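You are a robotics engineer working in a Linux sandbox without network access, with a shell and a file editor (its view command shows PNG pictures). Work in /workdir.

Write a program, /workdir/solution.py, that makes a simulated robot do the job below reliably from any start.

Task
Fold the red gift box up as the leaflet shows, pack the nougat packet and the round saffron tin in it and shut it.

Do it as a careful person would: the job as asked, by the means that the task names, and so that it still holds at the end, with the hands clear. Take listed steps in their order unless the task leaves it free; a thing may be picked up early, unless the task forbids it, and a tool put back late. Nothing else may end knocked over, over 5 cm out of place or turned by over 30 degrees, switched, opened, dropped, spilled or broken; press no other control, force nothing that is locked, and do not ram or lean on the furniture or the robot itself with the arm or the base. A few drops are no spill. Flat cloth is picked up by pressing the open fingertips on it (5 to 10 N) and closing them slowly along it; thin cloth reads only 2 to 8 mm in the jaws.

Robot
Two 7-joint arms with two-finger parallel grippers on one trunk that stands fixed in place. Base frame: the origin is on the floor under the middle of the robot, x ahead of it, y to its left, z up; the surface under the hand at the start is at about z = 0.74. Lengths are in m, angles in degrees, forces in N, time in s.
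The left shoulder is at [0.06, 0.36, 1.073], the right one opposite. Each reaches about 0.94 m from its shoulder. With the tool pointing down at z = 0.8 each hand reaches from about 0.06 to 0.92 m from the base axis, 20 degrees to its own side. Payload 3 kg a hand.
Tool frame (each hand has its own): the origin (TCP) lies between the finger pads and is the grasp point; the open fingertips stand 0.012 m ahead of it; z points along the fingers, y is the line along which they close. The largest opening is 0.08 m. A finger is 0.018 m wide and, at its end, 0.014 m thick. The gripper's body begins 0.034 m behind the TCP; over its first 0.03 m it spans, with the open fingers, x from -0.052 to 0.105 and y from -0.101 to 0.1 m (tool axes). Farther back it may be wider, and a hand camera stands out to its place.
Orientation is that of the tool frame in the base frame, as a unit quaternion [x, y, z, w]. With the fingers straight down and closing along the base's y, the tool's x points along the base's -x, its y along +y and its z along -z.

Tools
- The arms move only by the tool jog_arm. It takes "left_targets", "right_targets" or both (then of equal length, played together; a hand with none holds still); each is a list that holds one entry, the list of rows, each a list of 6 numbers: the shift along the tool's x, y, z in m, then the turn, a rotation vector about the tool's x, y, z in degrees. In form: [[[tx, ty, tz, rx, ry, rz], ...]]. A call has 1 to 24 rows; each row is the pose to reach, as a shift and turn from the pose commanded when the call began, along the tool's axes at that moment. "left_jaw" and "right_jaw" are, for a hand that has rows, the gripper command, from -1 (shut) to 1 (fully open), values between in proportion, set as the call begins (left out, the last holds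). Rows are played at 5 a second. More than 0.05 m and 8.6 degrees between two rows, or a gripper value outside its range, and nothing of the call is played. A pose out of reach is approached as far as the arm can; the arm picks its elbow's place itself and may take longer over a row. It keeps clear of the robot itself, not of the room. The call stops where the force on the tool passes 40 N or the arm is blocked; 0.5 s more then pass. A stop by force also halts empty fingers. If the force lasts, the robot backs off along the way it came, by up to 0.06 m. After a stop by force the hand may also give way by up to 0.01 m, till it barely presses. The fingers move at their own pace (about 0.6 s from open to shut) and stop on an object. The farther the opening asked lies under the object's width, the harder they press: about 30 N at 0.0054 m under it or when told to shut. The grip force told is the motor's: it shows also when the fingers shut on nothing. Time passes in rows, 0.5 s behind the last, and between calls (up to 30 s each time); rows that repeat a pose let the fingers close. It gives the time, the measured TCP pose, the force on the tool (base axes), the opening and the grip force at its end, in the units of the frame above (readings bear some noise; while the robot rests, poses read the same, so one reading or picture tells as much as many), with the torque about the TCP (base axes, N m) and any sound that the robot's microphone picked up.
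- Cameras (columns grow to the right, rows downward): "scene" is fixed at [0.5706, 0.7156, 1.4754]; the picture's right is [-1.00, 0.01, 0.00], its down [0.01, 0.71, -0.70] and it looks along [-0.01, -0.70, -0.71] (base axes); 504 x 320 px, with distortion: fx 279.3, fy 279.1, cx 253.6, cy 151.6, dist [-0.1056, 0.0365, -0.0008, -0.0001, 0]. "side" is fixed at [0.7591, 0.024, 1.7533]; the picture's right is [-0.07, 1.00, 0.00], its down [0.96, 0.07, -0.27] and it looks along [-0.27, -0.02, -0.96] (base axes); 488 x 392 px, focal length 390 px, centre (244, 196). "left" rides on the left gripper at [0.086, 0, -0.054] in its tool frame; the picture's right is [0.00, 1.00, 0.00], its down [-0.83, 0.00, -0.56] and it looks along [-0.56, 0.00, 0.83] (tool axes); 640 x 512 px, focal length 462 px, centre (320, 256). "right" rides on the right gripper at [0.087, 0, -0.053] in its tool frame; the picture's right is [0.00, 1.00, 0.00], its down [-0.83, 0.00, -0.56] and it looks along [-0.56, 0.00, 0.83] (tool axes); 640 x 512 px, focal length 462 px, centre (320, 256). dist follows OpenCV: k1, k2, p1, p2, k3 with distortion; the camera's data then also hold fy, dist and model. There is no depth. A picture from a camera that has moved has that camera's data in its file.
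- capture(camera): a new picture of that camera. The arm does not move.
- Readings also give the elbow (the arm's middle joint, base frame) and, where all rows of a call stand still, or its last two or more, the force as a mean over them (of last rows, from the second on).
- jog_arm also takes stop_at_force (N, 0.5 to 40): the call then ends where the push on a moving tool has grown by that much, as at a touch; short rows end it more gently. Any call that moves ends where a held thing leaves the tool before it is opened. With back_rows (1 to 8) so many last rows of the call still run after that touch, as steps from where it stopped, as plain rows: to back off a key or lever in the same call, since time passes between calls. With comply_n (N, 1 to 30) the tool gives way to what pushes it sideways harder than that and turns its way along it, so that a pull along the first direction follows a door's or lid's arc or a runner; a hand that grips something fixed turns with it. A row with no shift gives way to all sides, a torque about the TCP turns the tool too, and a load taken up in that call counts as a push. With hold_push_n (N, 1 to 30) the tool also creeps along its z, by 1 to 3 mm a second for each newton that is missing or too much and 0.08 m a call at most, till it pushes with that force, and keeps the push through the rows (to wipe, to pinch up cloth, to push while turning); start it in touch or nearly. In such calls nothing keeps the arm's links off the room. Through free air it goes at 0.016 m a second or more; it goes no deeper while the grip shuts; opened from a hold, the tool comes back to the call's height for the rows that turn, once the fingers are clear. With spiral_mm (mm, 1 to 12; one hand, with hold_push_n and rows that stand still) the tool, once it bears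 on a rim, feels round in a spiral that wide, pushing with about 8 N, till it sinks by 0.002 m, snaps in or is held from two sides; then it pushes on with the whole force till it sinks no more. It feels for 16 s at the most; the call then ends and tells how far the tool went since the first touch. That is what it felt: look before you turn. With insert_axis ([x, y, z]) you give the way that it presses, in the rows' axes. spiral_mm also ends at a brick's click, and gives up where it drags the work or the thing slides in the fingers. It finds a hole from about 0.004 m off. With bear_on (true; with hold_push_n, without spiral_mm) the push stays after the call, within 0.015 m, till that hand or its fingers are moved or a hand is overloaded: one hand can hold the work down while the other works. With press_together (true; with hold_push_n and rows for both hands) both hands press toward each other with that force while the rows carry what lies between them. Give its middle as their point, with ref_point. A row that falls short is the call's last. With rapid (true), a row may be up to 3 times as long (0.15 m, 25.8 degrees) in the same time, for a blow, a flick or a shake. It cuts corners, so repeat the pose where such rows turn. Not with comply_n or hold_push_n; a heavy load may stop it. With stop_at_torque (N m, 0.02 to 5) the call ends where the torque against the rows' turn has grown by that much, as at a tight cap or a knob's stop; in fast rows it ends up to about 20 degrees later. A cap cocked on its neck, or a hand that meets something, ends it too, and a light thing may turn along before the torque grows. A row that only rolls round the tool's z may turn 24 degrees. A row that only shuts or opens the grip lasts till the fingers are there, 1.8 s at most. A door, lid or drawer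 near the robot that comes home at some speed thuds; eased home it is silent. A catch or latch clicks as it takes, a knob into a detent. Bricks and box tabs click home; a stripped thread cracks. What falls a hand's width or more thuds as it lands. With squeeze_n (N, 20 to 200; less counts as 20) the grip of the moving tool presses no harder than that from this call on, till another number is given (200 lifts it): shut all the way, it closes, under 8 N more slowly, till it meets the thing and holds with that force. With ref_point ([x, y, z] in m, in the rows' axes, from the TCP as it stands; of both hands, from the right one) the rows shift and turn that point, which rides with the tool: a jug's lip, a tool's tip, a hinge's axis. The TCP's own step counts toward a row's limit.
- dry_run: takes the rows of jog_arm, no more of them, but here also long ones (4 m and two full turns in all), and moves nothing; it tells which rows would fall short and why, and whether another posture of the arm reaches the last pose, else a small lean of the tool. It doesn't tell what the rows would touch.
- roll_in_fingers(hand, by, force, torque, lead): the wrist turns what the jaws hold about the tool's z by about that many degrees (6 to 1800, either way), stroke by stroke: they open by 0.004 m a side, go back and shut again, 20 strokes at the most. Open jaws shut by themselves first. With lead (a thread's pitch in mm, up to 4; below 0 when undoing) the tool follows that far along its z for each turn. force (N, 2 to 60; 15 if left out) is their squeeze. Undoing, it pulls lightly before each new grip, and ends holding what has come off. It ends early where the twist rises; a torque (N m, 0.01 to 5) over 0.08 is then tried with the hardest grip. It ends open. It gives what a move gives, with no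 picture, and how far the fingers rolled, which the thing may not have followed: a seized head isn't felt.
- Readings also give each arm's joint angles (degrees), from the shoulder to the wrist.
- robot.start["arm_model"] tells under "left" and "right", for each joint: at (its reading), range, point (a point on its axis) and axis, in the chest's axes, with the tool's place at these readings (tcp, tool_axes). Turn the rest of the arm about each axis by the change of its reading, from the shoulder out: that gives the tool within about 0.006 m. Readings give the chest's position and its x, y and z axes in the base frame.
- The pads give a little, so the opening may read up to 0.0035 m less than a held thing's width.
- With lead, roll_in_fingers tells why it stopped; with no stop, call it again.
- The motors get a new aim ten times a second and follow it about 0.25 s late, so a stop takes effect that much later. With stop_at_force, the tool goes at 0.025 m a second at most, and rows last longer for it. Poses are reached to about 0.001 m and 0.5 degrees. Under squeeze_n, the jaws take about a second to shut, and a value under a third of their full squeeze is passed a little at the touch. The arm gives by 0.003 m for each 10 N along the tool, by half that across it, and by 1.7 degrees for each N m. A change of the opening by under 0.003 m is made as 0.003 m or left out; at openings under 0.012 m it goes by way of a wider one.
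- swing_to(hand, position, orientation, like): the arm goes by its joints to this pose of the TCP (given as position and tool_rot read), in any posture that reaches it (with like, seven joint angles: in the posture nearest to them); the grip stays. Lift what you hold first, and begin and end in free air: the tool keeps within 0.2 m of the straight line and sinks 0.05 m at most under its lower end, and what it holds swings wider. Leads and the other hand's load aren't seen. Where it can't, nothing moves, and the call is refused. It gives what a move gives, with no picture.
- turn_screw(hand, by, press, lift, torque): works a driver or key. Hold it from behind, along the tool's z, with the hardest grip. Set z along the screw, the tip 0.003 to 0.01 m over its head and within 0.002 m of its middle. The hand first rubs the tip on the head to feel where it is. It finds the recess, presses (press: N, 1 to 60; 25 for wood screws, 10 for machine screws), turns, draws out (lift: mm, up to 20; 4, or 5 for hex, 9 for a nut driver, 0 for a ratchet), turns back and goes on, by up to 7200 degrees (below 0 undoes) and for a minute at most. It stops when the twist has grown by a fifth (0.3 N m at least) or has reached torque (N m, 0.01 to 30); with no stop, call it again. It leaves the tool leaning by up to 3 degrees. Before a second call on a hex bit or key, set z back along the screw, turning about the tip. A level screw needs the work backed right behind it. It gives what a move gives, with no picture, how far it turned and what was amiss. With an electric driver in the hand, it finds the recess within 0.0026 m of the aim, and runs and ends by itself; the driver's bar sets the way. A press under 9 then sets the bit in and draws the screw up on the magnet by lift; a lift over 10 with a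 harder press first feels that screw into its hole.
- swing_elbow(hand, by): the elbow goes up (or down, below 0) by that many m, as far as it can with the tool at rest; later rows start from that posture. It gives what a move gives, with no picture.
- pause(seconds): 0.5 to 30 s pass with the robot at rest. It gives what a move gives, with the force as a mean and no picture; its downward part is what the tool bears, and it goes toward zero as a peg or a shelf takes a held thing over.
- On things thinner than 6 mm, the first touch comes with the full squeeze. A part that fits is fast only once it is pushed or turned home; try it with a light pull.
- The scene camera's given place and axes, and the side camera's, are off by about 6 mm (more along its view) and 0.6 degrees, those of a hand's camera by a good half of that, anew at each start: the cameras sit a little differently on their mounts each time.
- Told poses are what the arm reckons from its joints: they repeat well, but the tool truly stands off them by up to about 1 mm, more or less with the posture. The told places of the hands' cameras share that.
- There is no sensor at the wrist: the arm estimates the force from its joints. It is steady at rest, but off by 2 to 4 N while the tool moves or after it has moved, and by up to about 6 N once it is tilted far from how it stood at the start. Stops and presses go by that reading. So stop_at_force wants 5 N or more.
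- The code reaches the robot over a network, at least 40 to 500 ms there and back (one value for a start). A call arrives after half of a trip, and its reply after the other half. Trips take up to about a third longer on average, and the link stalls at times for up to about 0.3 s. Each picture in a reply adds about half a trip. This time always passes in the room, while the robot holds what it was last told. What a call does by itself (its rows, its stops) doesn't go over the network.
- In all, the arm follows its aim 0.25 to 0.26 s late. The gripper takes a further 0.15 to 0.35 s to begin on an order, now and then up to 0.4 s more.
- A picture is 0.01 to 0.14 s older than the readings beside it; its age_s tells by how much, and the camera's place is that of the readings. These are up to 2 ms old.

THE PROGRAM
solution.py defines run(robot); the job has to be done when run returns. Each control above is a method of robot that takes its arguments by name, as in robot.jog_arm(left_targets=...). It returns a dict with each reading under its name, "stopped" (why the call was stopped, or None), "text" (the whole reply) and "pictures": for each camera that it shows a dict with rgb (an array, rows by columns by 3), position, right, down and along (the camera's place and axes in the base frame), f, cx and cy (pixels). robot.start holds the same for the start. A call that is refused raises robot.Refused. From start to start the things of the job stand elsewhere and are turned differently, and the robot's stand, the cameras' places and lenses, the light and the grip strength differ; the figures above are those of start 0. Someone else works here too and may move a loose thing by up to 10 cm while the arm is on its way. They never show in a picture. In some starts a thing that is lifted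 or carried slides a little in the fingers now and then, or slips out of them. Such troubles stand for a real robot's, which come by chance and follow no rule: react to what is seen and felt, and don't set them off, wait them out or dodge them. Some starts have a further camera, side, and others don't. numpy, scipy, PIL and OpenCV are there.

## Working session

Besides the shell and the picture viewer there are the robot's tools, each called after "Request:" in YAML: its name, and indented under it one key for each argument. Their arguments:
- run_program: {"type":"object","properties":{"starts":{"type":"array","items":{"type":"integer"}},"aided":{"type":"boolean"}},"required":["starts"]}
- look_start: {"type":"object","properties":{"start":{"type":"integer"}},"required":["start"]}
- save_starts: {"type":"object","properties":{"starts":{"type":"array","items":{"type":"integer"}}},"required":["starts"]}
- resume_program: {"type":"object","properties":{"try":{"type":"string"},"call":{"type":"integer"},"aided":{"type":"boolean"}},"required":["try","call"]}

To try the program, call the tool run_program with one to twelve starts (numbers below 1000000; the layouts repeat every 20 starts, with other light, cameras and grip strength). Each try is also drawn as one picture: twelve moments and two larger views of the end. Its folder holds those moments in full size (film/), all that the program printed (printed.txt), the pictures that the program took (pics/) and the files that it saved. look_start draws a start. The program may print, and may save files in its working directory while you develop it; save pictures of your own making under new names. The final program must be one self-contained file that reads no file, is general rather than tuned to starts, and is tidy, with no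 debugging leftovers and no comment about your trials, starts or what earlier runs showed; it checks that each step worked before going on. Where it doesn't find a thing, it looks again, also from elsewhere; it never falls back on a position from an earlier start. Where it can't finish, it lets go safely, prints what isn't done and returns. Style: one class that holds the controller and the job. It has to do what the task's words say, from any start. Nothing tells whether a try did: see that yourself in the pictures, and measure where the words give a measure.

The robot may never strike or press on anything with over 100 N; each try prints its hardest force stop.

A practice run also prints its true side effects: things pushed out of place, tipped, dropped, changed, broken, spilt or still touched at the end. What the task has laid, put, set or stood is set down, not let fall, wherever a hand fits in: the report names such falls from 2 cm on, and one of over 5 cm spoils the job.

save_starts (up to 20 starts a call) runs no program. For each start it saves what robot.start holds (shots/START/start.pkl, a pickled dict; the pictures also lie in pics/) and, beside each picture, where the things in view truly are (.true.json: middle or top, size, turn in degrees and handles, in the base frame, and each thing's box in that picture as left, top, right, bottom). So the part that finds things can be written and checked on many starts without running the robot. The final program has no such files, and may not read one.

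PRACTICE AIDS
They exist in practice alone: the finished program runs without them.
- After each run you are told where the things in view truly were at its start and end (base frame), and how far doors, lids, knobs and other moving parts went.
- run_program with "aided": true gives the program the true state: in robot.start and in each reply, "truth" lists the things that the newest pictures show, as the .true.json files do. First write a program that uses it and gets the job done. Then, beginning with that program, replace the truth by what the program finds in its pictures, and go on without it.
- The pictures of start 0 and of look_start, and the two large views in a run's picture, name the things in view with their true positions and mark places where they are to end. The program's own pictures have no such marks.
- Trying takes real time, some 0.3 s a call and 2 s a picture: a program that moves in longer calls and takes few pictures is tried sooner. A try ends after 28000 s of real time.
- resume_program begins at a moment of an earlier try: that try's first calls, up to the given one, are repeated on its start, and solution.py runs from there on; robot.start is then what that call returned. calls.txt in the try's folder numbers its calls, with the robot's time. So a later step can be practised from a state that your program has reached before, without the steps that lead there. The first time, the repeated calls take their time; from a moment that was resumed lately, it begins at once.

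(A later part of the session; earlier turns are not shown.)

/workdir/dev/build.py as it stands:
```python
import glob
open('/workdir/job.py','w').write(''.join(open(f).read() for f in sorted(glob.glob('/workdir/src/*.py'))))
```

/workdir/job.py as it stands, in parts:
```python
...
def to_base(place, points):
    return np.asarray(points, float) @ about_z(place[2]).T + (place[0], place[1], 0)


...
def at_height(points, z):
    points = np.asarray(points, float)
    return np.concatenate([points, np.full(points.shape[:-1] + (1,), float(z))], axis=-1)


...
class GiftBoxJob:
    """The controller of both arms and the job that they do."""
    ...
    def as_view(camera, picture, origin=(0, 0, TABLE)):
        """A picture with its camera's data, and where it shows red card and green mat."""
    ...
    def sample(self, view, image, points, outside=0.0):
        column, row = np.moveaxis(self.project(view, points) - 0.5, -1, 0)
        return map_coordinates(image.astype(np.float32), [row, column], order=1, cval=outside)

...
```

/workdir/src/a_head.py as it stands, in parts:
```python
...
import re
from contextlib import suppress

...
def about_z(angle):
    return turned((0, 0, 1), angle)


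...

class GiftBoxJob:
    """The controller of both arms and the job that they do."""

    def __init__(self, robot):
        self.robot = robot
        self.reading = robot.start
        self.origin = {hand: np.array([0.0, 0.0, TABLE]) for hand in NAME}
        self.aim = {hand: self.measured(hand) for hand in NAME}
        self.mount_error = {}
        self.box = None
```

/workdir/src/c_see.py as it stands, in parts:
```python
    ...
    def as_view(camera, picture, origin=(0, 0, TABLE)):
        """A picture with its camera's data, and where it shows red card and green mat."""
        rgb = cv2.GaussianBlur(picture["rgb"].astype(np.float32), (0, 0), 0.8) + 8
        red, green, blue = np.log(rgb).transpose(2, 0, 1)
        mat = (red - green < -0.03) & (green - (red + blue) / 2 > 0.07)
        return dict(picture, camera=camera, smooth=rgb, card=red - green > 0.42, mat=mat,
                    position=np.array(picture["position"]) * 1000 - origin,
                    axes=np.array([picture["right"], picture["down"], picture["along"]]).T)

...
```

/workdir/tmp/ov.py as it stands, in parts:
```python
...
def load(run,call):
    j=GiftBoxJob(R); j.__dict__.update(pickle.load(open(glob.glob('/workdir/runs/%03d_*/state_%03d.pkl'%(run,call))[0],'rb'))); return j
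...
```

Request:
run_program:
  starts: [1,4,11,15,13]
  aided: true

```text
start 1: the program ran to its end; ended at 21 s after 20 calls; force stops 0; side effects: none; picture: runs/087_start1/film.png
truly, at the start (base frame, m): red gift box middle [0.554, 0.267, 0.741], turned -104.0 degrees; nougat packet middle [0.62, -0.028, 0.759], turned 31.0 degrees; red gift box inside top [0.558, 0.266, 0.742], turned -104.0 degrees; round saffron tin middle [0.676, -0.107, 0.758], turned 43.0 degrees; red gift box left front ear middle [0.498, 0.393, 0.741], turned to -0.0 degrees (shut 90.0, open 0.0); red gift box front wall middle [0.47, 0.289, 0.741], turned to 0.0 degrees (shut 90.0, open 0.0); red gift box left outer wall middle [0.583, 0.381, 0.741], turned to -0.0 degrees (shut 90.0, open 0.0); red gift box left wall top middle [0.591, 0.413, 0.741], turned to 0.0 degrees (shut 90.0, open 0.0); red gift box left inner wall middle [0.599, 0.445, 0.741], turned to 0.0 degrees (shut 90.0, open 0.0); red gift box left back ear middle [0.663, 0.351, 0.741], turned to 0.0 degrees (shut 90.0, open 0.0); red gift box back wall middle [0.638, 0.246, 0.741], turned to -0.0 degrees (shut 90.0, open 0.0); red gift box right front ear middle [0.444, 0.184, 0.741], turned to -0.0 degrees (shut 90.0, open 0.0); red gift box right outer wall middle [0.525, 0.154, 0.741], turned to -0.0 degrees (shut 90.0, open 0.0); red gift box right inner wall middle [0.508, 0.09, 0.741], turned to 0.0 degrees (shut 90.0, open 0.0); gift board middle [0.646, -0.065, 0.744], turned 35.0 degrees; red gift box right wall top middle [0.516, 0.122, 0.741], turned to 0.0 degrees (shut 90.0, open 0.0)
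truly, at the end (base frame, m): red gift box middle [0.554, 0.267, 0.741], turned -104.0 degrees; nougat packet middle [0.62, -0.028, 0.759], turned 31.0 degrees; red gift box inside top [0.558, 0.266, 0.742], turned -104.0 degrees; round saffron tin middle [0.676, -0.107, 0.758], turned 43.0 degrees; gift board middle [0.646, -0.065, 0.744], turned 35.0 degrees; red gift box right lid wing middle [0.697, 0.126, 0.741], turned to 0.0 degrees (shut 90.0, open 0.0); red gift box left front ear middle [0.498, 0.393, 0.741], turned to -0.0 degrees (shut 90.0, open 0.0); red gift box front wall middle [0.47, 0.289, 0.741], turned to 0.0 degrees (shut 90.0, open 0.0); red gift box left outer wall middle [0.583, 0.381, 0.741], turned to -0.0 degrees (shut 90.0, open 0.0); red gift box right back ear middle [0.61, 0.141, 0.741], turned to 0.0 degrees (shut 90.0, open 0.0); red gift box right inner wall middle [0.508, 0.09, 0.741], turned to 0.0 degrees (shut 90.0, open 0.0); red gift box left wall top middle [0.591, 0.413, 0.741], turned to 0.0 degrees (shut 90.0, open 0.0); red gift box left inner wall middle [0.599, 0.445, 0.741], turned to 0.0 degrees (shut 90.0, open 0.0); red gift box right wall top middle [0.516, 0.122, 0.741], turned to 0.0 degrees (shut 90.0, open 0.0); red gift box left back ear middle [0.663, 0.351, 0.741], turned to 0.0 degrees (shut 90.0, open 0.0); red gift box back wall middle [0.638, 0.246, 0.741], turned to -0.0 degrees (shut 90.0, open 0.0)
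truly, parts that move: red gift box left front ear turns from 90 (shut) to 0 (open) degrees: -0 at the start, -0 to -0 on the way, -0 at the end; red gift box front wall turns from 90 (shut) to 0 (open) degrees: 0 at the start, 0 to 0 on the way, 0 at the end; red gift box left outer wall turns from 90 (shut) to 0 (open) degrees: -0 at the start, -0 to -0 on the way, -0 at the end; red gift box left wall top turns from 90 (shut) to 0 (open) degrees: 0 at the start, 0 to 0 on the way, 0 at the end; red gift box left inner wall turns from 90 (shut) to 0 (open) degrees: 0 at the start, 0 to 0 on the way, 0 at the end; red gift box left back ear turns from 90 (shut) to 0 (open) degrees: 0 at the start, 0 to 0 on the way, 0 at the end; red gift box back wall turns from 90 (shut) to 0 (open) degrees: -0 at the start, -0 to -0 on the way, -0 at the end; red gift box right front ear turns from 90 (shut) to 0 (open) degrees: -0 at the start, -0 to -0 on the way, -0 at the end

start 4: the program ran to its end; ended at 22 s after 20 calls; force stops 0; side effects: none; picture: runs/087_start4/film.png
truly, at the start (base frame, m): red gift box middle [0.469, 0.129, 0.741], turned -33.0 degrees; nougat packet middle [0.623, -0.387, 0.759], turned -169.0 degrees; red gift box inside top [0.471, 0.132, 0.742], turned -33.0 degrees; round saffron tin middle [0.598, -0.293, 0.758], turned -157.0 degrees; red gift box right back ear middle [0.606, 0.142, 0.741], turned to 0.0 degrees (shut 90.0, open 0.0); red gift box right lid wing middle [0.648, 0.22, 0.741], turned to 0.0 degrees (shut 90.0, open 0.0); red gift box back wall middle [0.516, 0.202, 0.741], turned to -0.0 degrees (shut 90.0, open 0.0); red gift box right outer wall middle [0.567, 0.065, 0.741], turned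 to -0.0 degrees (shut 90.0, open 0.0); red gift box right wall top middle [0.595, 0.047, 0.741], turned to 0.0 degrees (shut 90.0, open 0.0); red gift box lid middle [0.563, 0.274, 0.741], turned to 0.0 degrees (shut 90.0, open 0.0); red gift box right inner wall middle [0.623, 0.029, 0.741], turned to 0.0 degrees (shut 90.0, open 0.0); gift board middle [0.611, -0.343, 0.744], turned -165.0 degrees; red gift box tuck flap middle [0.608, 0.343, 0.741], turned to -0.0 degrees (shut 90.0, open 0.0); red gift box right front ear middle [0.514, -0.002, 0.741], turned to -0.0 degrees (shut 90.0, open 0.0); red gift box left lid wing middle [0.479, 0.33, 0.741], turned to 0.0 degrees (shut 90.0, open 0.0); red gift box left back ear middle [0.425, 0.259, 0.741], turned to 0.0 degrees (shut 90.0, open 0.0)
truly, at the end (base frame, m): red gift box middle [0.469, 0.129, 0.741], turned -33.0 degrees; nougat packet middle [0.623, -0.387, 0.759], turned -169.0 degrees; red gift box inside top [0.471, 0.132, 0.742], turned -33.0 degrees; round saffron tin middle [0.598, -0.293, 0.758], turned -157.0 degrees; gift board middle [0.611, -0.343, 0.744], turned -165.0 degrees; red gift box right back ear middle [0.606, 0.142, 0.741], turned to 0.0 degrees (shut 90.0, open 0.0); red gift box right lid wing middle [0.648, 0.22, 0.741], turned to 0.0 degrees (shut 90.0, open 0.0); red gift box right front ear middle [0.514, -0.002, 0.741], turned to -0.0 degrees (shut 90.0, open 0.0); red gift box back wall middle [0.516, 0.202, 0.741], turned to -0.0 degrees (shut 90.0, open 0.0); red gift box right outer wall middle [0.567, 0.065, 0.741], turned to -0.0 degrees (shut 90.0, open 0.0); red gift box right wall top middle [0.595, 0.047, 0.741], turned to 0.0 degrees (shut 90.0, open 0.0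); red gift box lid middle [0.563, 0.274, 0.741], turned to 0.0 degrees (shut 90.0, open 0.0); red gift box right inner wall middle [0.623, 0.029, 0.741], turned to 0.0 degrees (shut 90.0, open 0.0); red gift box tuck flap middle [0.608, 0.343, 0.741], turned to -0.0 degrees (shut 90.0, open 0.0); red gift box left lid wing middle [0.479, 0.33, 0.741], turned to 0.0 degrees (shut 90.0, open 0.0); red gift box left back ear middle [0.425, 0.259, 0.741], turned to 0.0 degrees (shut 90.0, open 0.0)
truly, parts that move: red gift box right back ear turns from 90 (shut) to 0 (open) degrees: 0 at the start, 0 to 0 on the way, 0 at the end; red gift box right lid wing turns from 90 (shut) to 0 (open) degrees: 0 at the start, 0 to 0 on the way, 0 at the end; red gift box back wall turns from 90 (shut) to 0 (open) degrees: -0 at the start, -0 to -0 on the way, -0 at the end; red gift box right outer wall turns from 90 (shut) to 0 (open) degrees: -0 at the start, -0 to -0 on the way, -0 at the end; red gift box right wall top turns from 90 (shut) to 0 (open) degrees: 0 at the start, 0 to 0 on the way, 0 at the end; red gift box lid turns from 90 (shut) to 0 (open) degrees: 0 at the start, 0 to 0 on the way, 0 at the end; red gift box right inner wall turns from 90 (shut) to 0 (open) degrees: 0 at the start, 0 to 0 on the way, 0 at the end; red gift box tuck flap turns from 90 (shut) to 0 (open) degrees: -0 at the start, -0 to -0 on the way, -0 at the end

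start 11: the program ran to its end; ended at 24 s after 20 calls; force stops 0; side effects: none; picture: runs/087_start11/film.png
truly, at the start (base frame, m): red gift box middle [0.454, 0.089, 0.741], turned -99.0 degrees; nougat packet middle [0.375, -0.197, 0.759], turned 15.0 degrees; red gift box inside top [0.458, 0.089, 0.742], turned -99.0 degrees; round saffron tin middle [0.407, -0.289, 0.758], turned 27.0 degrees; red gift box left lid wing middle [0.642, 0.162, 0.741], turned to 0.0 degrees (shut 90.0, open 0.0); red gift box left back ear middle [0.555, 0.183, 0.741], turned to 0.0 degrees (shut 90.0, open 0.0); red gift box lid middle [0.625, 0.063, 0.741], turned to 0.0 degrees (shut 90.0, open 0.0); red gift box back wall middle [0.54, 0.076, 0.741], turned to -0.0 degrees (shut 90.0, open 0.0); red gift box tuck flap middle [0.707, 0.05, 0.741], turned to -0.0 degrees (shut 90.0, open 0.0); red gift box left outer wall middle [0.472, 0.205, 0.741], turned to -0.0 degrees (shut 90.0, open 0.0); red gift box left wall top middle [0.477, 0.238, 0.741], turned to 0.0 degrees (shut 90.0, open 0.0); red gift box right lid wing middle [0.611, -0.037, 0.741], turned to 0.0 degrees (shut 90.0, open 0.0); red gift box right back ear middle [0.522, -0.031, 0.741], turned to 0.0 degrees (shut 90.0, open 0.0); red gift box left inner wall middle [0.482, 0.27, 0.741], turned to 0.0 degrees (shut 90.0, open 0.0); gift box leaflet middle [0.886, 0.037, 0.873], turned -77.0 degrees; gift board middle [0.39, -0.24, 0.744], turned 19.0 degrees
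truly, at the end (base frame, m): red gift box middle [0.454, 0.089, 0.741], turned -99.0 degrees; nougat packet middle [0.375, -0.197, 0.759], turned 15.0 degrees; red gift box inside top [0.458, 0.089, 0.742], turned -99.0 degrees; round saffron tin middle [0.407, -0.289, 0.758], turned 27.0 degrees; gift board middle [0.39, -0.24, 0.744], turned 19.0 degrees; red gift box right inner wall middle [0.426, -0.092, 0.741], turned to 0.0 degrees (shut 90.0, open 0.0); red gift box right wall top middle [0.431, -0.059, 0.741], turned to 0.0 degrees (shut 90.0, open 0.0); red gift box right outer wall middle [0.436, -0.026, 0.741], turned to -0.0 degrees (shut 90.0, open 0.0); red gift box left lid wing middle [0.642, 0.162, 0.741], turned to 0.0 degrees (shut 90.0, open 0.0); red gift box left back ear middle [0.555, 0.183, 0.741], turned to 0.0 degrees (shut 90.0, open 0.0); red gift box right back ear middle [0.522, -0.031, 0.741], turned to 0.0 degrees (shut 90.0, open 0.0); red gift box lid middle [0.625, 0.063, 0.741], turned to 0.0 degrees (shut 90.0, open 0.0); red gift box back wall middle [0.54, 0.076, 0.741], turned to -0.0 degrees (shut 90.0, open 0.0); red gift box right front ear middle [0.353, -0.004, 0.741], turned to -0.0 degrees (shut 90.0, open 0.0); red gift box tuck flap middle [0.707, 0.05, 0.741], turned to -0.0 degrees (shut 90.0, open 0.0); red gift box left outer wall middle [0.472, 0.205, 0.741], turned to -0.0 degrees (shut 90.0, open 0.0)
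truly, parts that move: red gift box left lid wing turns from 90 (shut) to 0 (open) degrees: 0 at the start, 0 to 0 on the way, 0 at the end; red gift box left back ear turns from 90 (shut) to 0 (open) degrees: 0 at the start, 0 to 0 on the way, 0 at the end; red gift box lid turns from 90 (shut) to 0 (open) degrees: 0 at the start, 0 to 0 on the way, 0 at the end; red gift box back wall turns from 90 (shut) to 0 (open) degrees: -0 at the start, -0 to -0 on the way, -0 at the end; red gift box tuck flap turns from 90 (shut) to 0 (open) degrees: -0 at the start, -0 to -0 on the way, -0 at the end; red gift box left outer wall turns from 90 (shut) to 0 (open) degrees: -0 at the start, -0 to -0 on the way, -0 at the end; red gift box left wall top turns from 90 (shut) to 0 (open) degrees: 0 at the start, 0 to 0 on the way, 0 at the end; red gift box right lid wing turns from 90 (shut) to 0 (open) degrees: 0 at the start, 0 to 0 on the way, 0 at the end

start 15: the program ran to its end; ended at 27 s after 20 calls; force stops 0; side effects: none; picture: runs/087_start15/film.png
truly, at the start (base frame, m): red gift box middle [0.44, 0.193, 0.741], turned -81.0 degrees; nougat packet middle [0.409, -0.1, 0.759], turned -32.0 degrees; red gift box inside top [0.444, 0.193, 0.742], turned -81.0 degrees; round saffron tin middle [0.364, -0.186, 0.758], turned -20.0 degrees; red gift box left back ear middle [0.508, 0.312, 0.741], turned to 0.0 degrees (shut 90.0, open 0.0); red gift box left lid wing middle [0.597, 0.318, 0.741], turned to 0.0 degrees (shut 90.0, open 0.0); red gift box back wall middle [0.526, 0.206, 0.741], turned to -0.0 degrees (shut 90.0, open 0.0); red gift box lid middle [0.611, 0.218, 0.741], turned to -0.0 degrees (shut 90.0, open 0.0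); red gift box left outer wall middle [0.423, 0.308, 0.741], turned to -0.0 degrees (shut 90.0, open 0.0); red gift box left wall top middle [0.418, 0.341, 0.741], turned to 0.0 degrees (shut 90.0, open 0.0); red gift box left inner wall middle [0.413, 0.374, 0.741], turned to 0.0 degrees (shut 90.0, open 0.0); red gift box tuck flap middle [0.693, 0.231, 0.741], turned to -0.0 degrees (shut 90.0, open 0.0); red gift box left front ear middle [0.34, 0.287, 0.741], turned to -0.0 degrees (shut 90.0, open 0.0); red gift box right back ear middle [0.541, 0.098, 0.741], turned to 0.0 degrees (shut 90.0, open 0.0); gift board middle [0.388, -0.14, 0.744], turned -28.0 degrees; red gift box right lid wing middle [0.627, 0.119, 0.741], turned to 0.0 degrees (shut 90.0, open 0.0)
truly, at the end (base frame, m): red gift box middle [0.44, 0.193, 0.741], turned -81.0 degrees; nougat packet middle [0.409, -0.1, 0.759], turned -32.0 degrees; red gift box inside top [0.444, 0.193, 0.742], turned -81.0 degrees; round saffron tin middle [0.364, -0.186, 0.758], turned -20.0 degrees; gift board middle [0.388, -0.14, 0.744], turned -28.0 degrees; red gift box right inner wall middle [0.467, 0.012, 0.741], turned to 0.0 degrees (shut 90.0, open 0.0); red gift box right wall top middle [0.463, 0.044, 0.741], turned to 0.0 degrees (shut 90.0, open 0.0); red gift box right front ear middle [0.372, 0.073, 0.741], turned to -0.0 degrees (shut 90.0, open 0.0); red gift box left back ear middle [0.508, 0.312, 0.741], turned to 0.0 degrees (shut 90.0, open 0.0); red gift box left lid wing middle [0.597, 0.318, 0.741], turned to 0.0 degrees (shut 90.0, open 0.0); red gift box right outer wall middle [0.458, 0.077, 0.741], turned to -0.0 degrees (shut 90.0, open 0.0); red gift box back wall middle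 [0.526, 0.206, 0.741], turned to -0.0 degrees (shut 90.0, open 0.0); red gift box lid middle [0.611, 0.218, 0.741], turned to -0.0 degrees (shut 90.0, open 0.0); red gift box left outer wall middle [0.423, 0.308, 0.741], turned to -0.0 degrees (shut 90.0, open 0.0); red gift box left wall top middle [0.418, 0.341, 0.741], turned to 0.0 degrees (shut 90.0, open 0.0); red gift box left inner wall middle [0.413, 0.374, 0.741], turned to 0.0 degrees (shut 90.0, open 0.0)
truly, parts that move: red gift box left back ear turns from 90 (shut) to 0 (open) degrees: 0 at the start, 0 to 0 on the way, 0 at the end; red gift box left lid wing turns from 90 (shut) to 0 (open) degrees: 0 at the start, 0 to 0 on the way, 0 at the end; red gift box back wall turns from 90 (shut) to 0 (open) degrees: -0 at the start, -0 to -0 on the way, -0 at the end; red gift box lid turns from 90 (shut) to 0 (open) degrees: -0 at the start, -0 to -0 on the way, -0 at the end; red gift box left outer wall turns from 90 (shut) to 0 (open) degrees: -0 at the start, -0 to -0 on the way, -0 at the end; red gift box left wall top turns from 90 (shut) to 0 (open) degrees: 0 at the start, 0 to 0 on the way, 0 at the end; red gift box left inner wall turns from 90 (shut) to 0 (open) degrees: 0 at the start, 0 to 0 on the way, 0 at the end; red gift box tuck flap turns from 90 (shut) to 0 (open) degrees: -0 at the start, -0 to -0 on the way, -0 at the end

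start 13: the program ran to its end; ended at 29 s after 20 calls; force stops 0; side effects: none; picture: runs/087_start13/film.png
truly, at the start (base frame, m): red gift box middle [0.472, 0.203, 0.741], turned -7.0 degrees; nougat packet middle [0.494, -0.176, 0.759], turned 118.0 degrees; red gift box inside top [0.473, 0.207, 0.742], turned -7.0 degrees; round saffron tin middle [0.576, -0.125, 0.758], turned 130.0 degrees; gift board middle [0.532, -0.152, 0.744], turned 122.0 degrees; red gift box back wall middle [0.483, 0.29, 0.741], turned to -0.0 degrees (shut 90.0, open 0.0); red gift box lid middle [0.494, 0.375, 0.741], turned to 0.0 degrees (shut 90.0, open 0.0); red gift box right back ear middle [0.59, 0.274, 0.741], turned to 0.0 degrees (shut 90.0, open 0.0); red gift box left back ear middle [0.376, 0.302, 0.741], turned to 0.0 degrees (shut 90.0, open 0.0); red gift box right lid wing middle [0.595, 0.363, 0.741], turned to 0.0 degrees (shut 90.0, open 0.0); red gift box right outer wall middle [0.588, 0.188, 0.741], turned to -0.0 degrees (shut 90.0, open 0.0); red gift box left lid wing middle [0.395, 0.389, 0.741], turned to 0.0 degrees (shut 90.0, open 0.0); red gift box right front ear middle [0.568, 0.105, 0.741], turned to -0.0 degrees (shut 90.0, open 0.0); red gift box left outer wall middle [0.356, 0.218, 0.741], turned to -0.0 degrees (shut 90.0, open 0.0); red gift box right wall top middle [0.621, 0.184, 0.741], turned to 0.0 degrees (shut 90.0, open 0.0); red gift box tuck flap middle [0.505, 0.457, 0.741], turned to -0.0 degrees (shut 90.0, open 0.0)
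truly, at the end (base frame, m): red gift box middle [0.472, 0.203, 0.741], turned -7.0 degrees; nougat packet middle [0.494, -0.176, 0.759], turned 118.0 degrees; red gift box inside top [0.473, 0.207, 0.742], turned -7.0 degrees; round saffron tin middle [0.576, -0.125, 0.758], turned 130.0 degrees; gift board middle [0.532, -0.152, 0.744], turned 122.0 degrees; red gift box right front ear middle [0.568, 0.105, 0.741], turned to -0.0 degrees (shut 90.0, open 0.0); red gift box front wall middle [0.461, 0.117, 0.741], turned to 0.0 degrees (shut 90.0, open 0.0); red gift box back wall middle [0.483, 0.29, 0.741], turned to -0.0 degrees (shut 90.0, open 0.0); red gift box right wall top middle [0.621, 0.184, 0.741], turned to 0.0 degrees (shut 90.0, open 0.0); red gift box right outer wall middle [0.588, 0.188, 0.741], turned to -0.0 degrees (shut 90.0, open 0.0); red gift box right inner wall middle [0.654, 0.18, 0.741], turned to 0.0 degrees (shut 90.0, open 0.0); red gift box lid middle [0.494, 0.375, 0.741], turned to 0.0 degrees (shut 90.0, open 0.0); red gift box right back ear middle [0.59, 0.274, 0.741], turned to 0.0 degrees (shut 90.0, open 0.0); red gift box left back ear middle [0.376, 0.302, 0.741], turned to 0.0 degrees (shut 90.0, open 0.0); red gift box right lid wing middle [0.595, 0.363, 0.741], turned to 0.0 degrees (shut 90.0, open 0.0); red gift box left lid wing middle [0.395, 0.389, 0.741], turned to 0.0 degrees (shut 90.0, open 0.0)
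truly, parts that move: red gift box back wall turns from 90 (shut) to 0 (open) degrees: -0 at the start, -0 to -0 on the way, -0 at the end; red gift box lid turns from 90 (shut) to 0 (open) degrees: 0 at the start, 0 to 0 on the way, 0 at the end; red gift box right back ear turns from 90 (shut) to 0 (open) degrees: 0 at the start, 0 to 0 on the way, 0 at the end; red gift box left back ear turns from 90 (shut) to 0 (open) degrees: 0 at the start, 0 to 0 on the way, 0 at the end; red gift box right lid wing turns from 90 (shut) to 0 (open) degrees: 0 at the start, 0 to 0 on the way, 0 at the end; red gift box right outer wall turns from 90 (shut) to 0 (open) degrees: -0 at the start, -0 to -0 on the way, -0 at the end; red gift box left lid wing turns from 90 (shut) to 0 (open) degrees: 0 at the start, 0 to 0 on the way, 0 at the end; red gift box right front ear turns from 90 (shut) to 0 (open) degrees: -0 at the start, -0 to -0 on the way, -0 at the end
```

```bash
cd /workdir; python - <<'E'
import pickle,glob,numpy as np,cv2
rows=[]
for f in sorted(glob.glob('runs/087_*/items.pkl'))[:4]:
    o=pickle.load(open(f,'rb')); rows.append(np.hstack([cv2.resize(o[i][1]['rgb'],(400,320),interpolation=cv2.INTER_AREA) for i in(0,2,3,4,5)]))
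cv2.imwrite('tmp/a.png',np.vstack(rows)[...,::-1])
E
```

```text
(no output)
```

View /workdir/tmp/a.png

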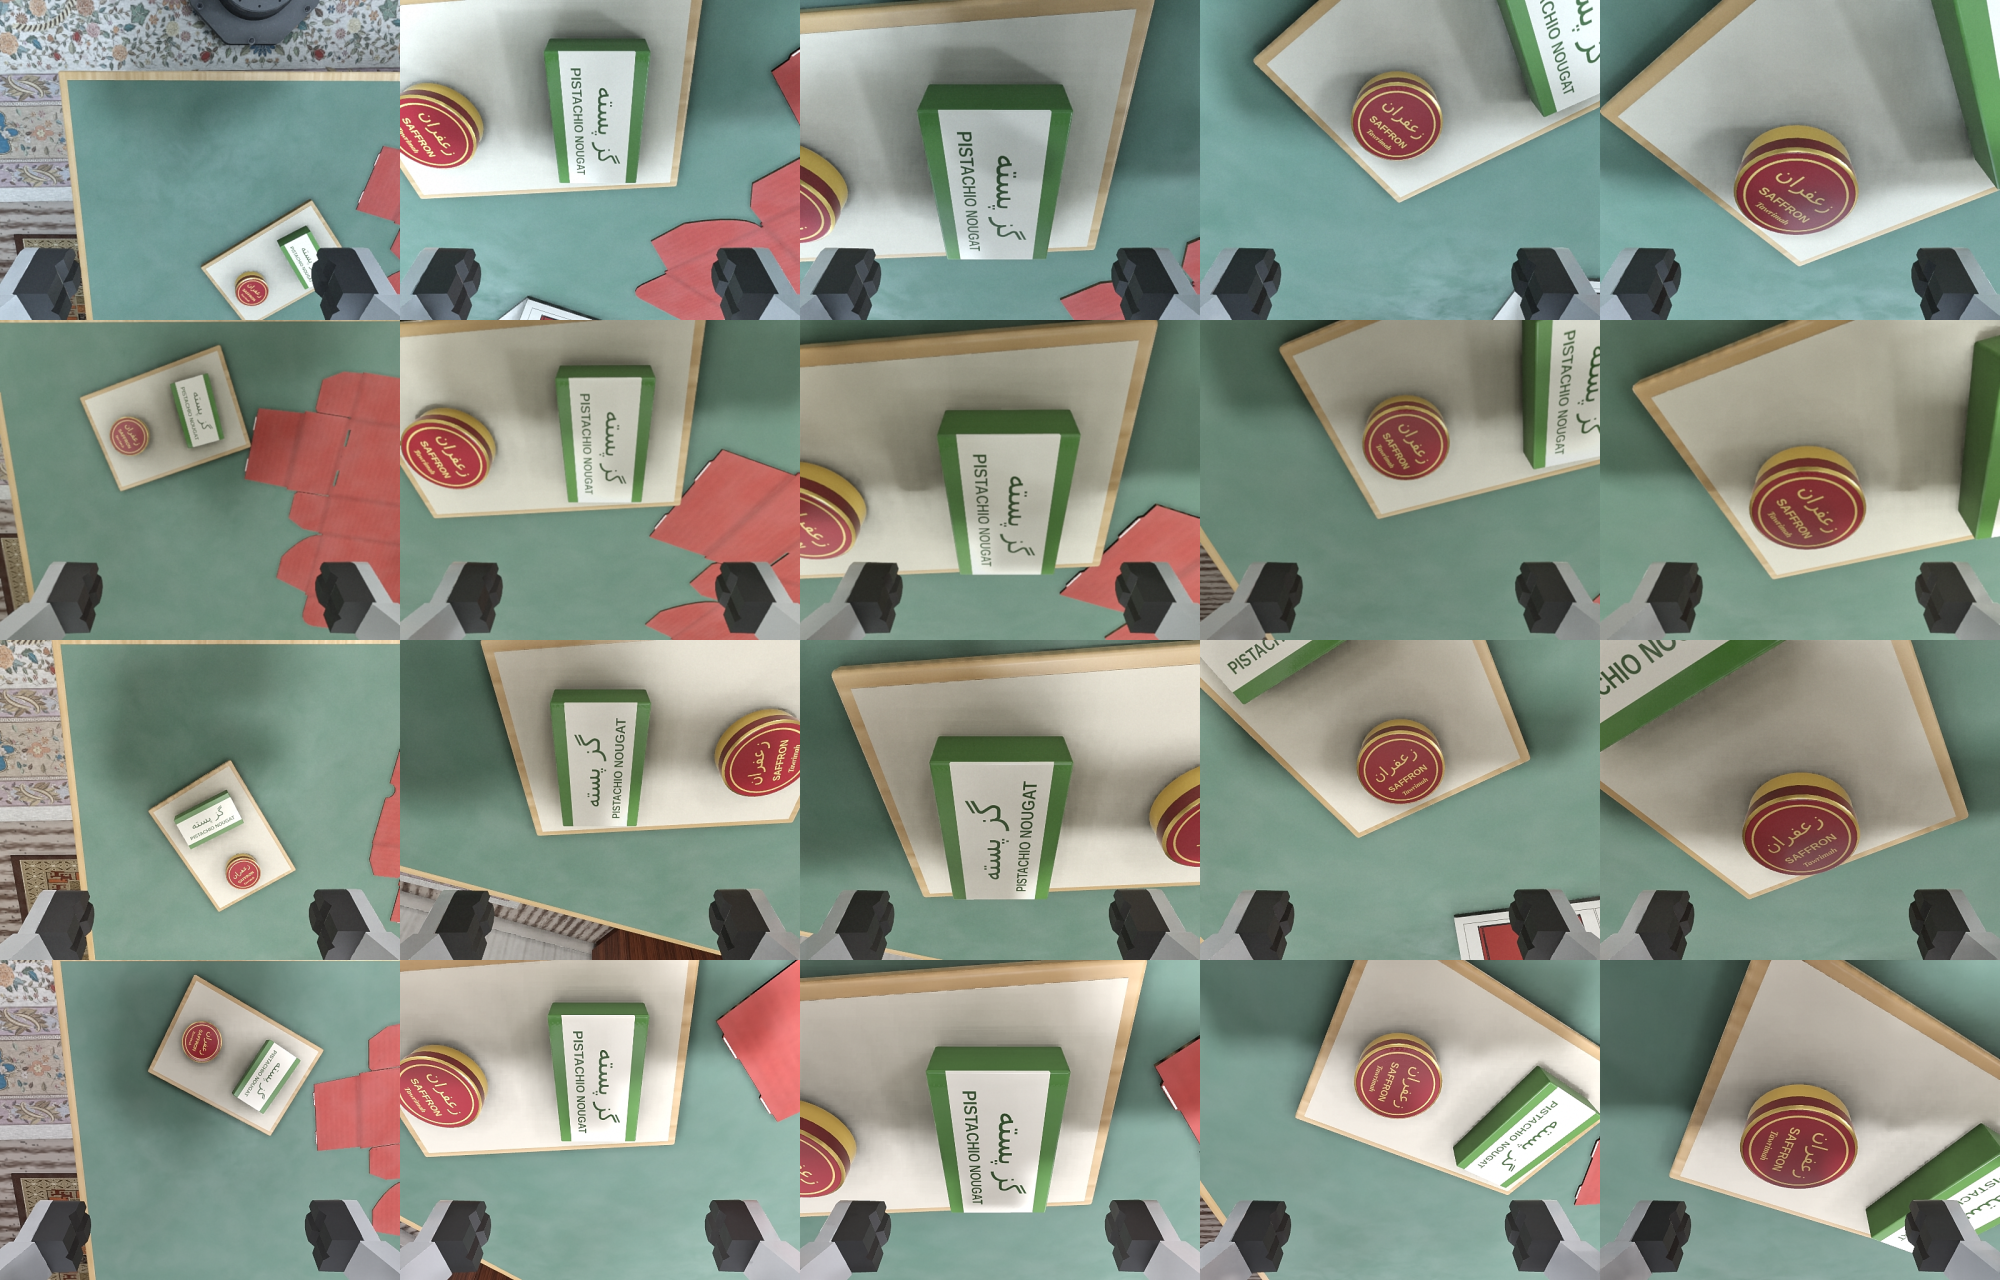

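```bash
cd /workdir; cat > tmp/it.py <<'E'
import sys; sys.path.insert(0,'/workdir')
import pickle,glob,numpy as np,cv2,job
from job import *
np.set_printoptions(precision=2,suppress=True,linewidth=200)
J=GiftBoxJob.__new__(GiftBoxJob); J.mount_error={}
def view(v):
    p=dict(rgb=v['rgb'],position=(v['position']+(0,0,740))/1000,right=v['axes'][:,0],down=v['axes'][:,1],along=v['axes'][:,2],f=v['f'],cx=v['cx'],cy=v['cy'])
    return J.as_view('right',p)
DATA=[(f.split('_')[1][5:-10],[(t,view(v),T) for t,v,T in pickle.load(open(f,'rb'))]) for f in sorted(glob.glob('/workdir/runs/087_*/items.pkl'))]
def truth(T,n):
    t=T[{'nou':'nougat packet','rou':'round saffron tin'}[n]]; c=np.array(t['centre'])*1000; return (c[0],c[1],t['yaw']),c[2]-740+t['size'][2]*500
if __name__=='__main__':
    rows=[]
    for s,o in DATA[:4]:
        r=[]
        for i,n in((1,'nou'),(2,'nou'),(1,'rou'),(4,'rou'),(5,'rou')):
            t,v,T=o[i]; pl,z=truth(T,n); w=50 if n=='nou' else 31.25
            P=to_base(pl,at_height(np.stack(np.meshgrid(np.linspace(-w,w,250),np.linspace(w,-w,250)),-1),z))
            r.append(np.dstack([J.sample(v,v['rgb'][...,k],P) for k in range(3)]))
        rows.append(np.hstack(r))
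    cv2.imwrite('tmp/a.png',np.vstack(rows)[...,::-1])
E
python tmp/it.py
```

```text
[ WARN:0@0.740] global loadsave.cpp:1063 imwrite_ Unsupported depth image for selected encoder is fallbacked to CV_8U.
```

View /workdir/tmp/a.png

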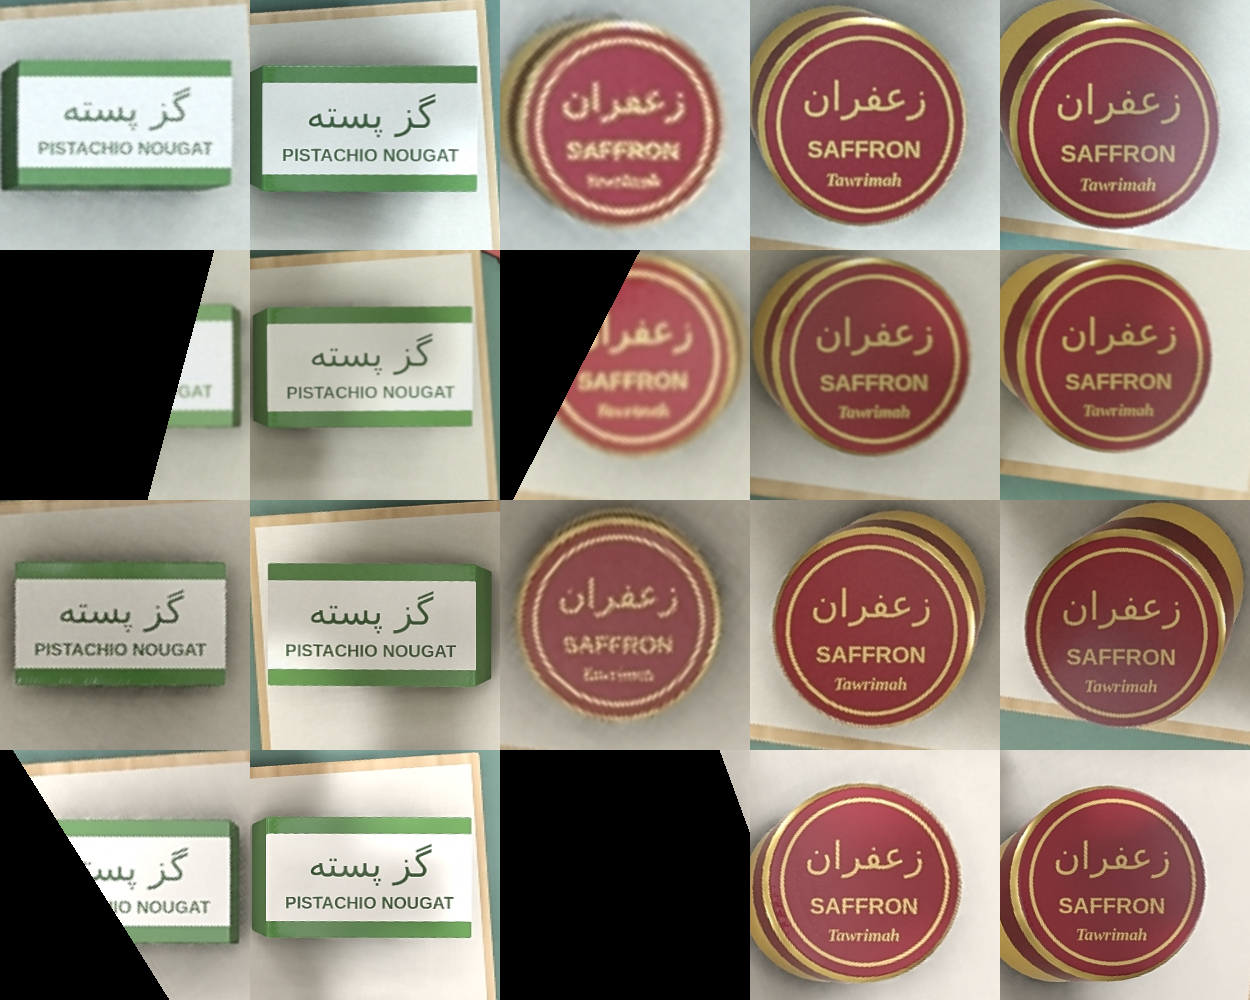

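```bash
cd /workdir; python - <<'E'
def sub(f,a,b):
    s=open(f).read(); assert s.count(a)==1,(f,a,s.count(a)); open(f,'w').write(s.replace(a,b))
sub('src/a_head.py','''

class GiftBoxJob:''','''

def nougat_print(along, across):
    """1 on the green strips of the packet's top, -1 on the white label between them."""
    return (np.abs(along) < 42) * ((np.abs(np.abs(across) - 21.7) < 2.8) * 1 - (np.abs(across) < 18))


def tin_print(along, across):
    """-1 on the gold ring of the tin's lid, 1 on the red on both sides of it."""
    off = np.abs(np.hypot(along, across) - 21.1)
    return (np.abs(off - 2.1) < 0.6) * 1 - (off < 0.6)


# A gift is known by the print on its top. The hand takes it off_middle toward the front wall and
# lets it go over its slot in the box, as low as the gripper's body can get between the walls.
Gift = namedtuple("Gift", "name width height tint pattern yaws off_middle slot roll tips_z")
NOUGAT = Gift("nougat packet", 50, 20, "greenness", nougat_print, range(90, 270, 3), 10, (-31, 5), 6, 16)
TIN = Gift("saffron tin", 51, 18, "redness", tin_print, (180,), 0, (26, -3), 0, 24)
BOARD = 9


class GiftBoxJob:''')
sub('src/a_head.py','from contextlib','from collections import namedtuple\nfrom contextlib')
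sub('src/c_see.py','''card=red - green > 0.42, mat=mat,
''','''card=red - green > 0.42, mat=mat,
                    redness=red - green, greenness=np.maximum(green - np.maximum(red, blue), 0),
''')
open('src/c_see.py','a').write('''    def spot(self, view, gift, middle, reach, floors=(0, BOARD)):
        """Where a gift's print shows best near a point: contrast, place and the height it lies at."""
        cell = 0.7
        steps = np.arange(-reach - 50, reach + 50, cell)
        plane = np.stack(np.meshgrid(middle[0] + steps, middle[1] + steps), axis=-1)
        patch = at_height(np.stack(np.meshgrid(*[np.arange(-70, 71) * cell] * 2), axis=-1), 0)
        best = (-np.inf, None, None)
        for floor in floors:
            tint = self.sample(view, view[gift.tint], at_height(plane, floor + gift.height))
            for yaw in gift.yaws:
                along, across, _ = np.moveaxis(patch @ about_z(yaw), -1, 0)
                pattern = gift.pattern(along, across)
                weights = pattern / np.where(pattern > 0, (pattern > 0).sum(), (pattern < 0).sum())
                contrast = cv2.matchTemplate(tint, weights.astype(np.float32), cv2.TM_CCORR)
                row, column = np.unravel_index(contrast.argmax(), contrast.shape)
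                if contrast.max() > best[0]:
                    best = (contrast.max(), (*plane[row + 70, column + 70], yaw), floor)
        return best

''')
E
python dev/build.py; cat > tmp/it2.py <<'E'
from it import *
import time
for s,o in DATA:
    for g,n,ii in((NOUGAT,'nou',(0,1,2,3)),(TIN,'rou',(0,1,4,5))):
        l=s+' '+n
        for i in ii:
            t,v,T=o[i]; pl,z=truth(o[-1][2],n); t0=time.time()
            R=[J.spot(v,g,(520,-200) if i<2 else pl,260 if i<2 else 60,(f,)) for f in(9,0)]
            c,p,f=R[0]; l+=' | %.2f/%.2f %+.0f %+.0f %+.0f'%(c,R[1][0],p[0]-pl[0],p[1]-pl[1],(p[2]-pl[2]+90)%180-90 if n=='nou' else 0)+(' %.0fs'%(time.time()-t0) if i==0 else '')
        print(l)
E
cd tmp; python it2.py
```

```text
1 nou | 0.24/0.25 -1 -0 -1 2s | 0.33/0.33 -1 +0 -1 | 0.37/0.32 -1 -2 -1 | 0.31/0.21 -1 -3 -1
1 rou | 0.18/0.15 +1 -1 +0 0s | 0.21/0.15 +0 -1 +0 | 0.38/0.12 -2 -1 +0 | 0.25/0.15 -1 -2 +0
11 nou | 0.30/0.31 -1 +4 +0 2s | 0.08/0.08 +55 +13 -87 | 0.26/0.29 -2 +3 +0 | 0.25/0.30 -4 +1 +0
11 rou | 0.12/0.13 -2 +6 +0 0s | 0.14/0.15 -0 +5 +0 | 0.31/0.18 -2 +3 +0 | 0.14/0.14 -2 +3 +0
13 nou | 0.17/0.17 -1 -2 -1 2s | 0.28/0.28 +0 -2 -1 | 0.27/0.26 +1 -1 -1 | 0.27/0.25 +1 -0 -1
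13 rou | 0.23/0.27 -1 -2 +0 0s | 0.15/0.15 +0 -2 +0 | 0.43/0.12 +1 -0 +0 | 0.41/0.15 +2 +1 +0
15 nou | 0.21/0.21 -3 -2 -1 2s | 0.14/0.15 +0 -3 -1 | 0.26/0.28 -3 +1 -1 | 0.26/0.30 -2 +1 -1
15 rou | 0.30/0.28 -3 -1 +0 0s | 0.06/0.06 +214 +245 +0 | 0.32/0.15 -3 -1 +0 | 0.17/0.14 -3 -1 +0
4 nou | 0.09/0.10 -74 +17 +88 2s | 0.24/0.24 -4 +4 +1 | 0.27/0.27 -7 +3 +1 | 0.27/0.26 -8 +3 +1
4 rou | 0.26/0.22 -4 +5 +0 0s | 0.20/0.14 -4 +3 +0 | 0.42/0.11 -6 +3 +0 | 0.49/0.14 -6 +4 +0
```

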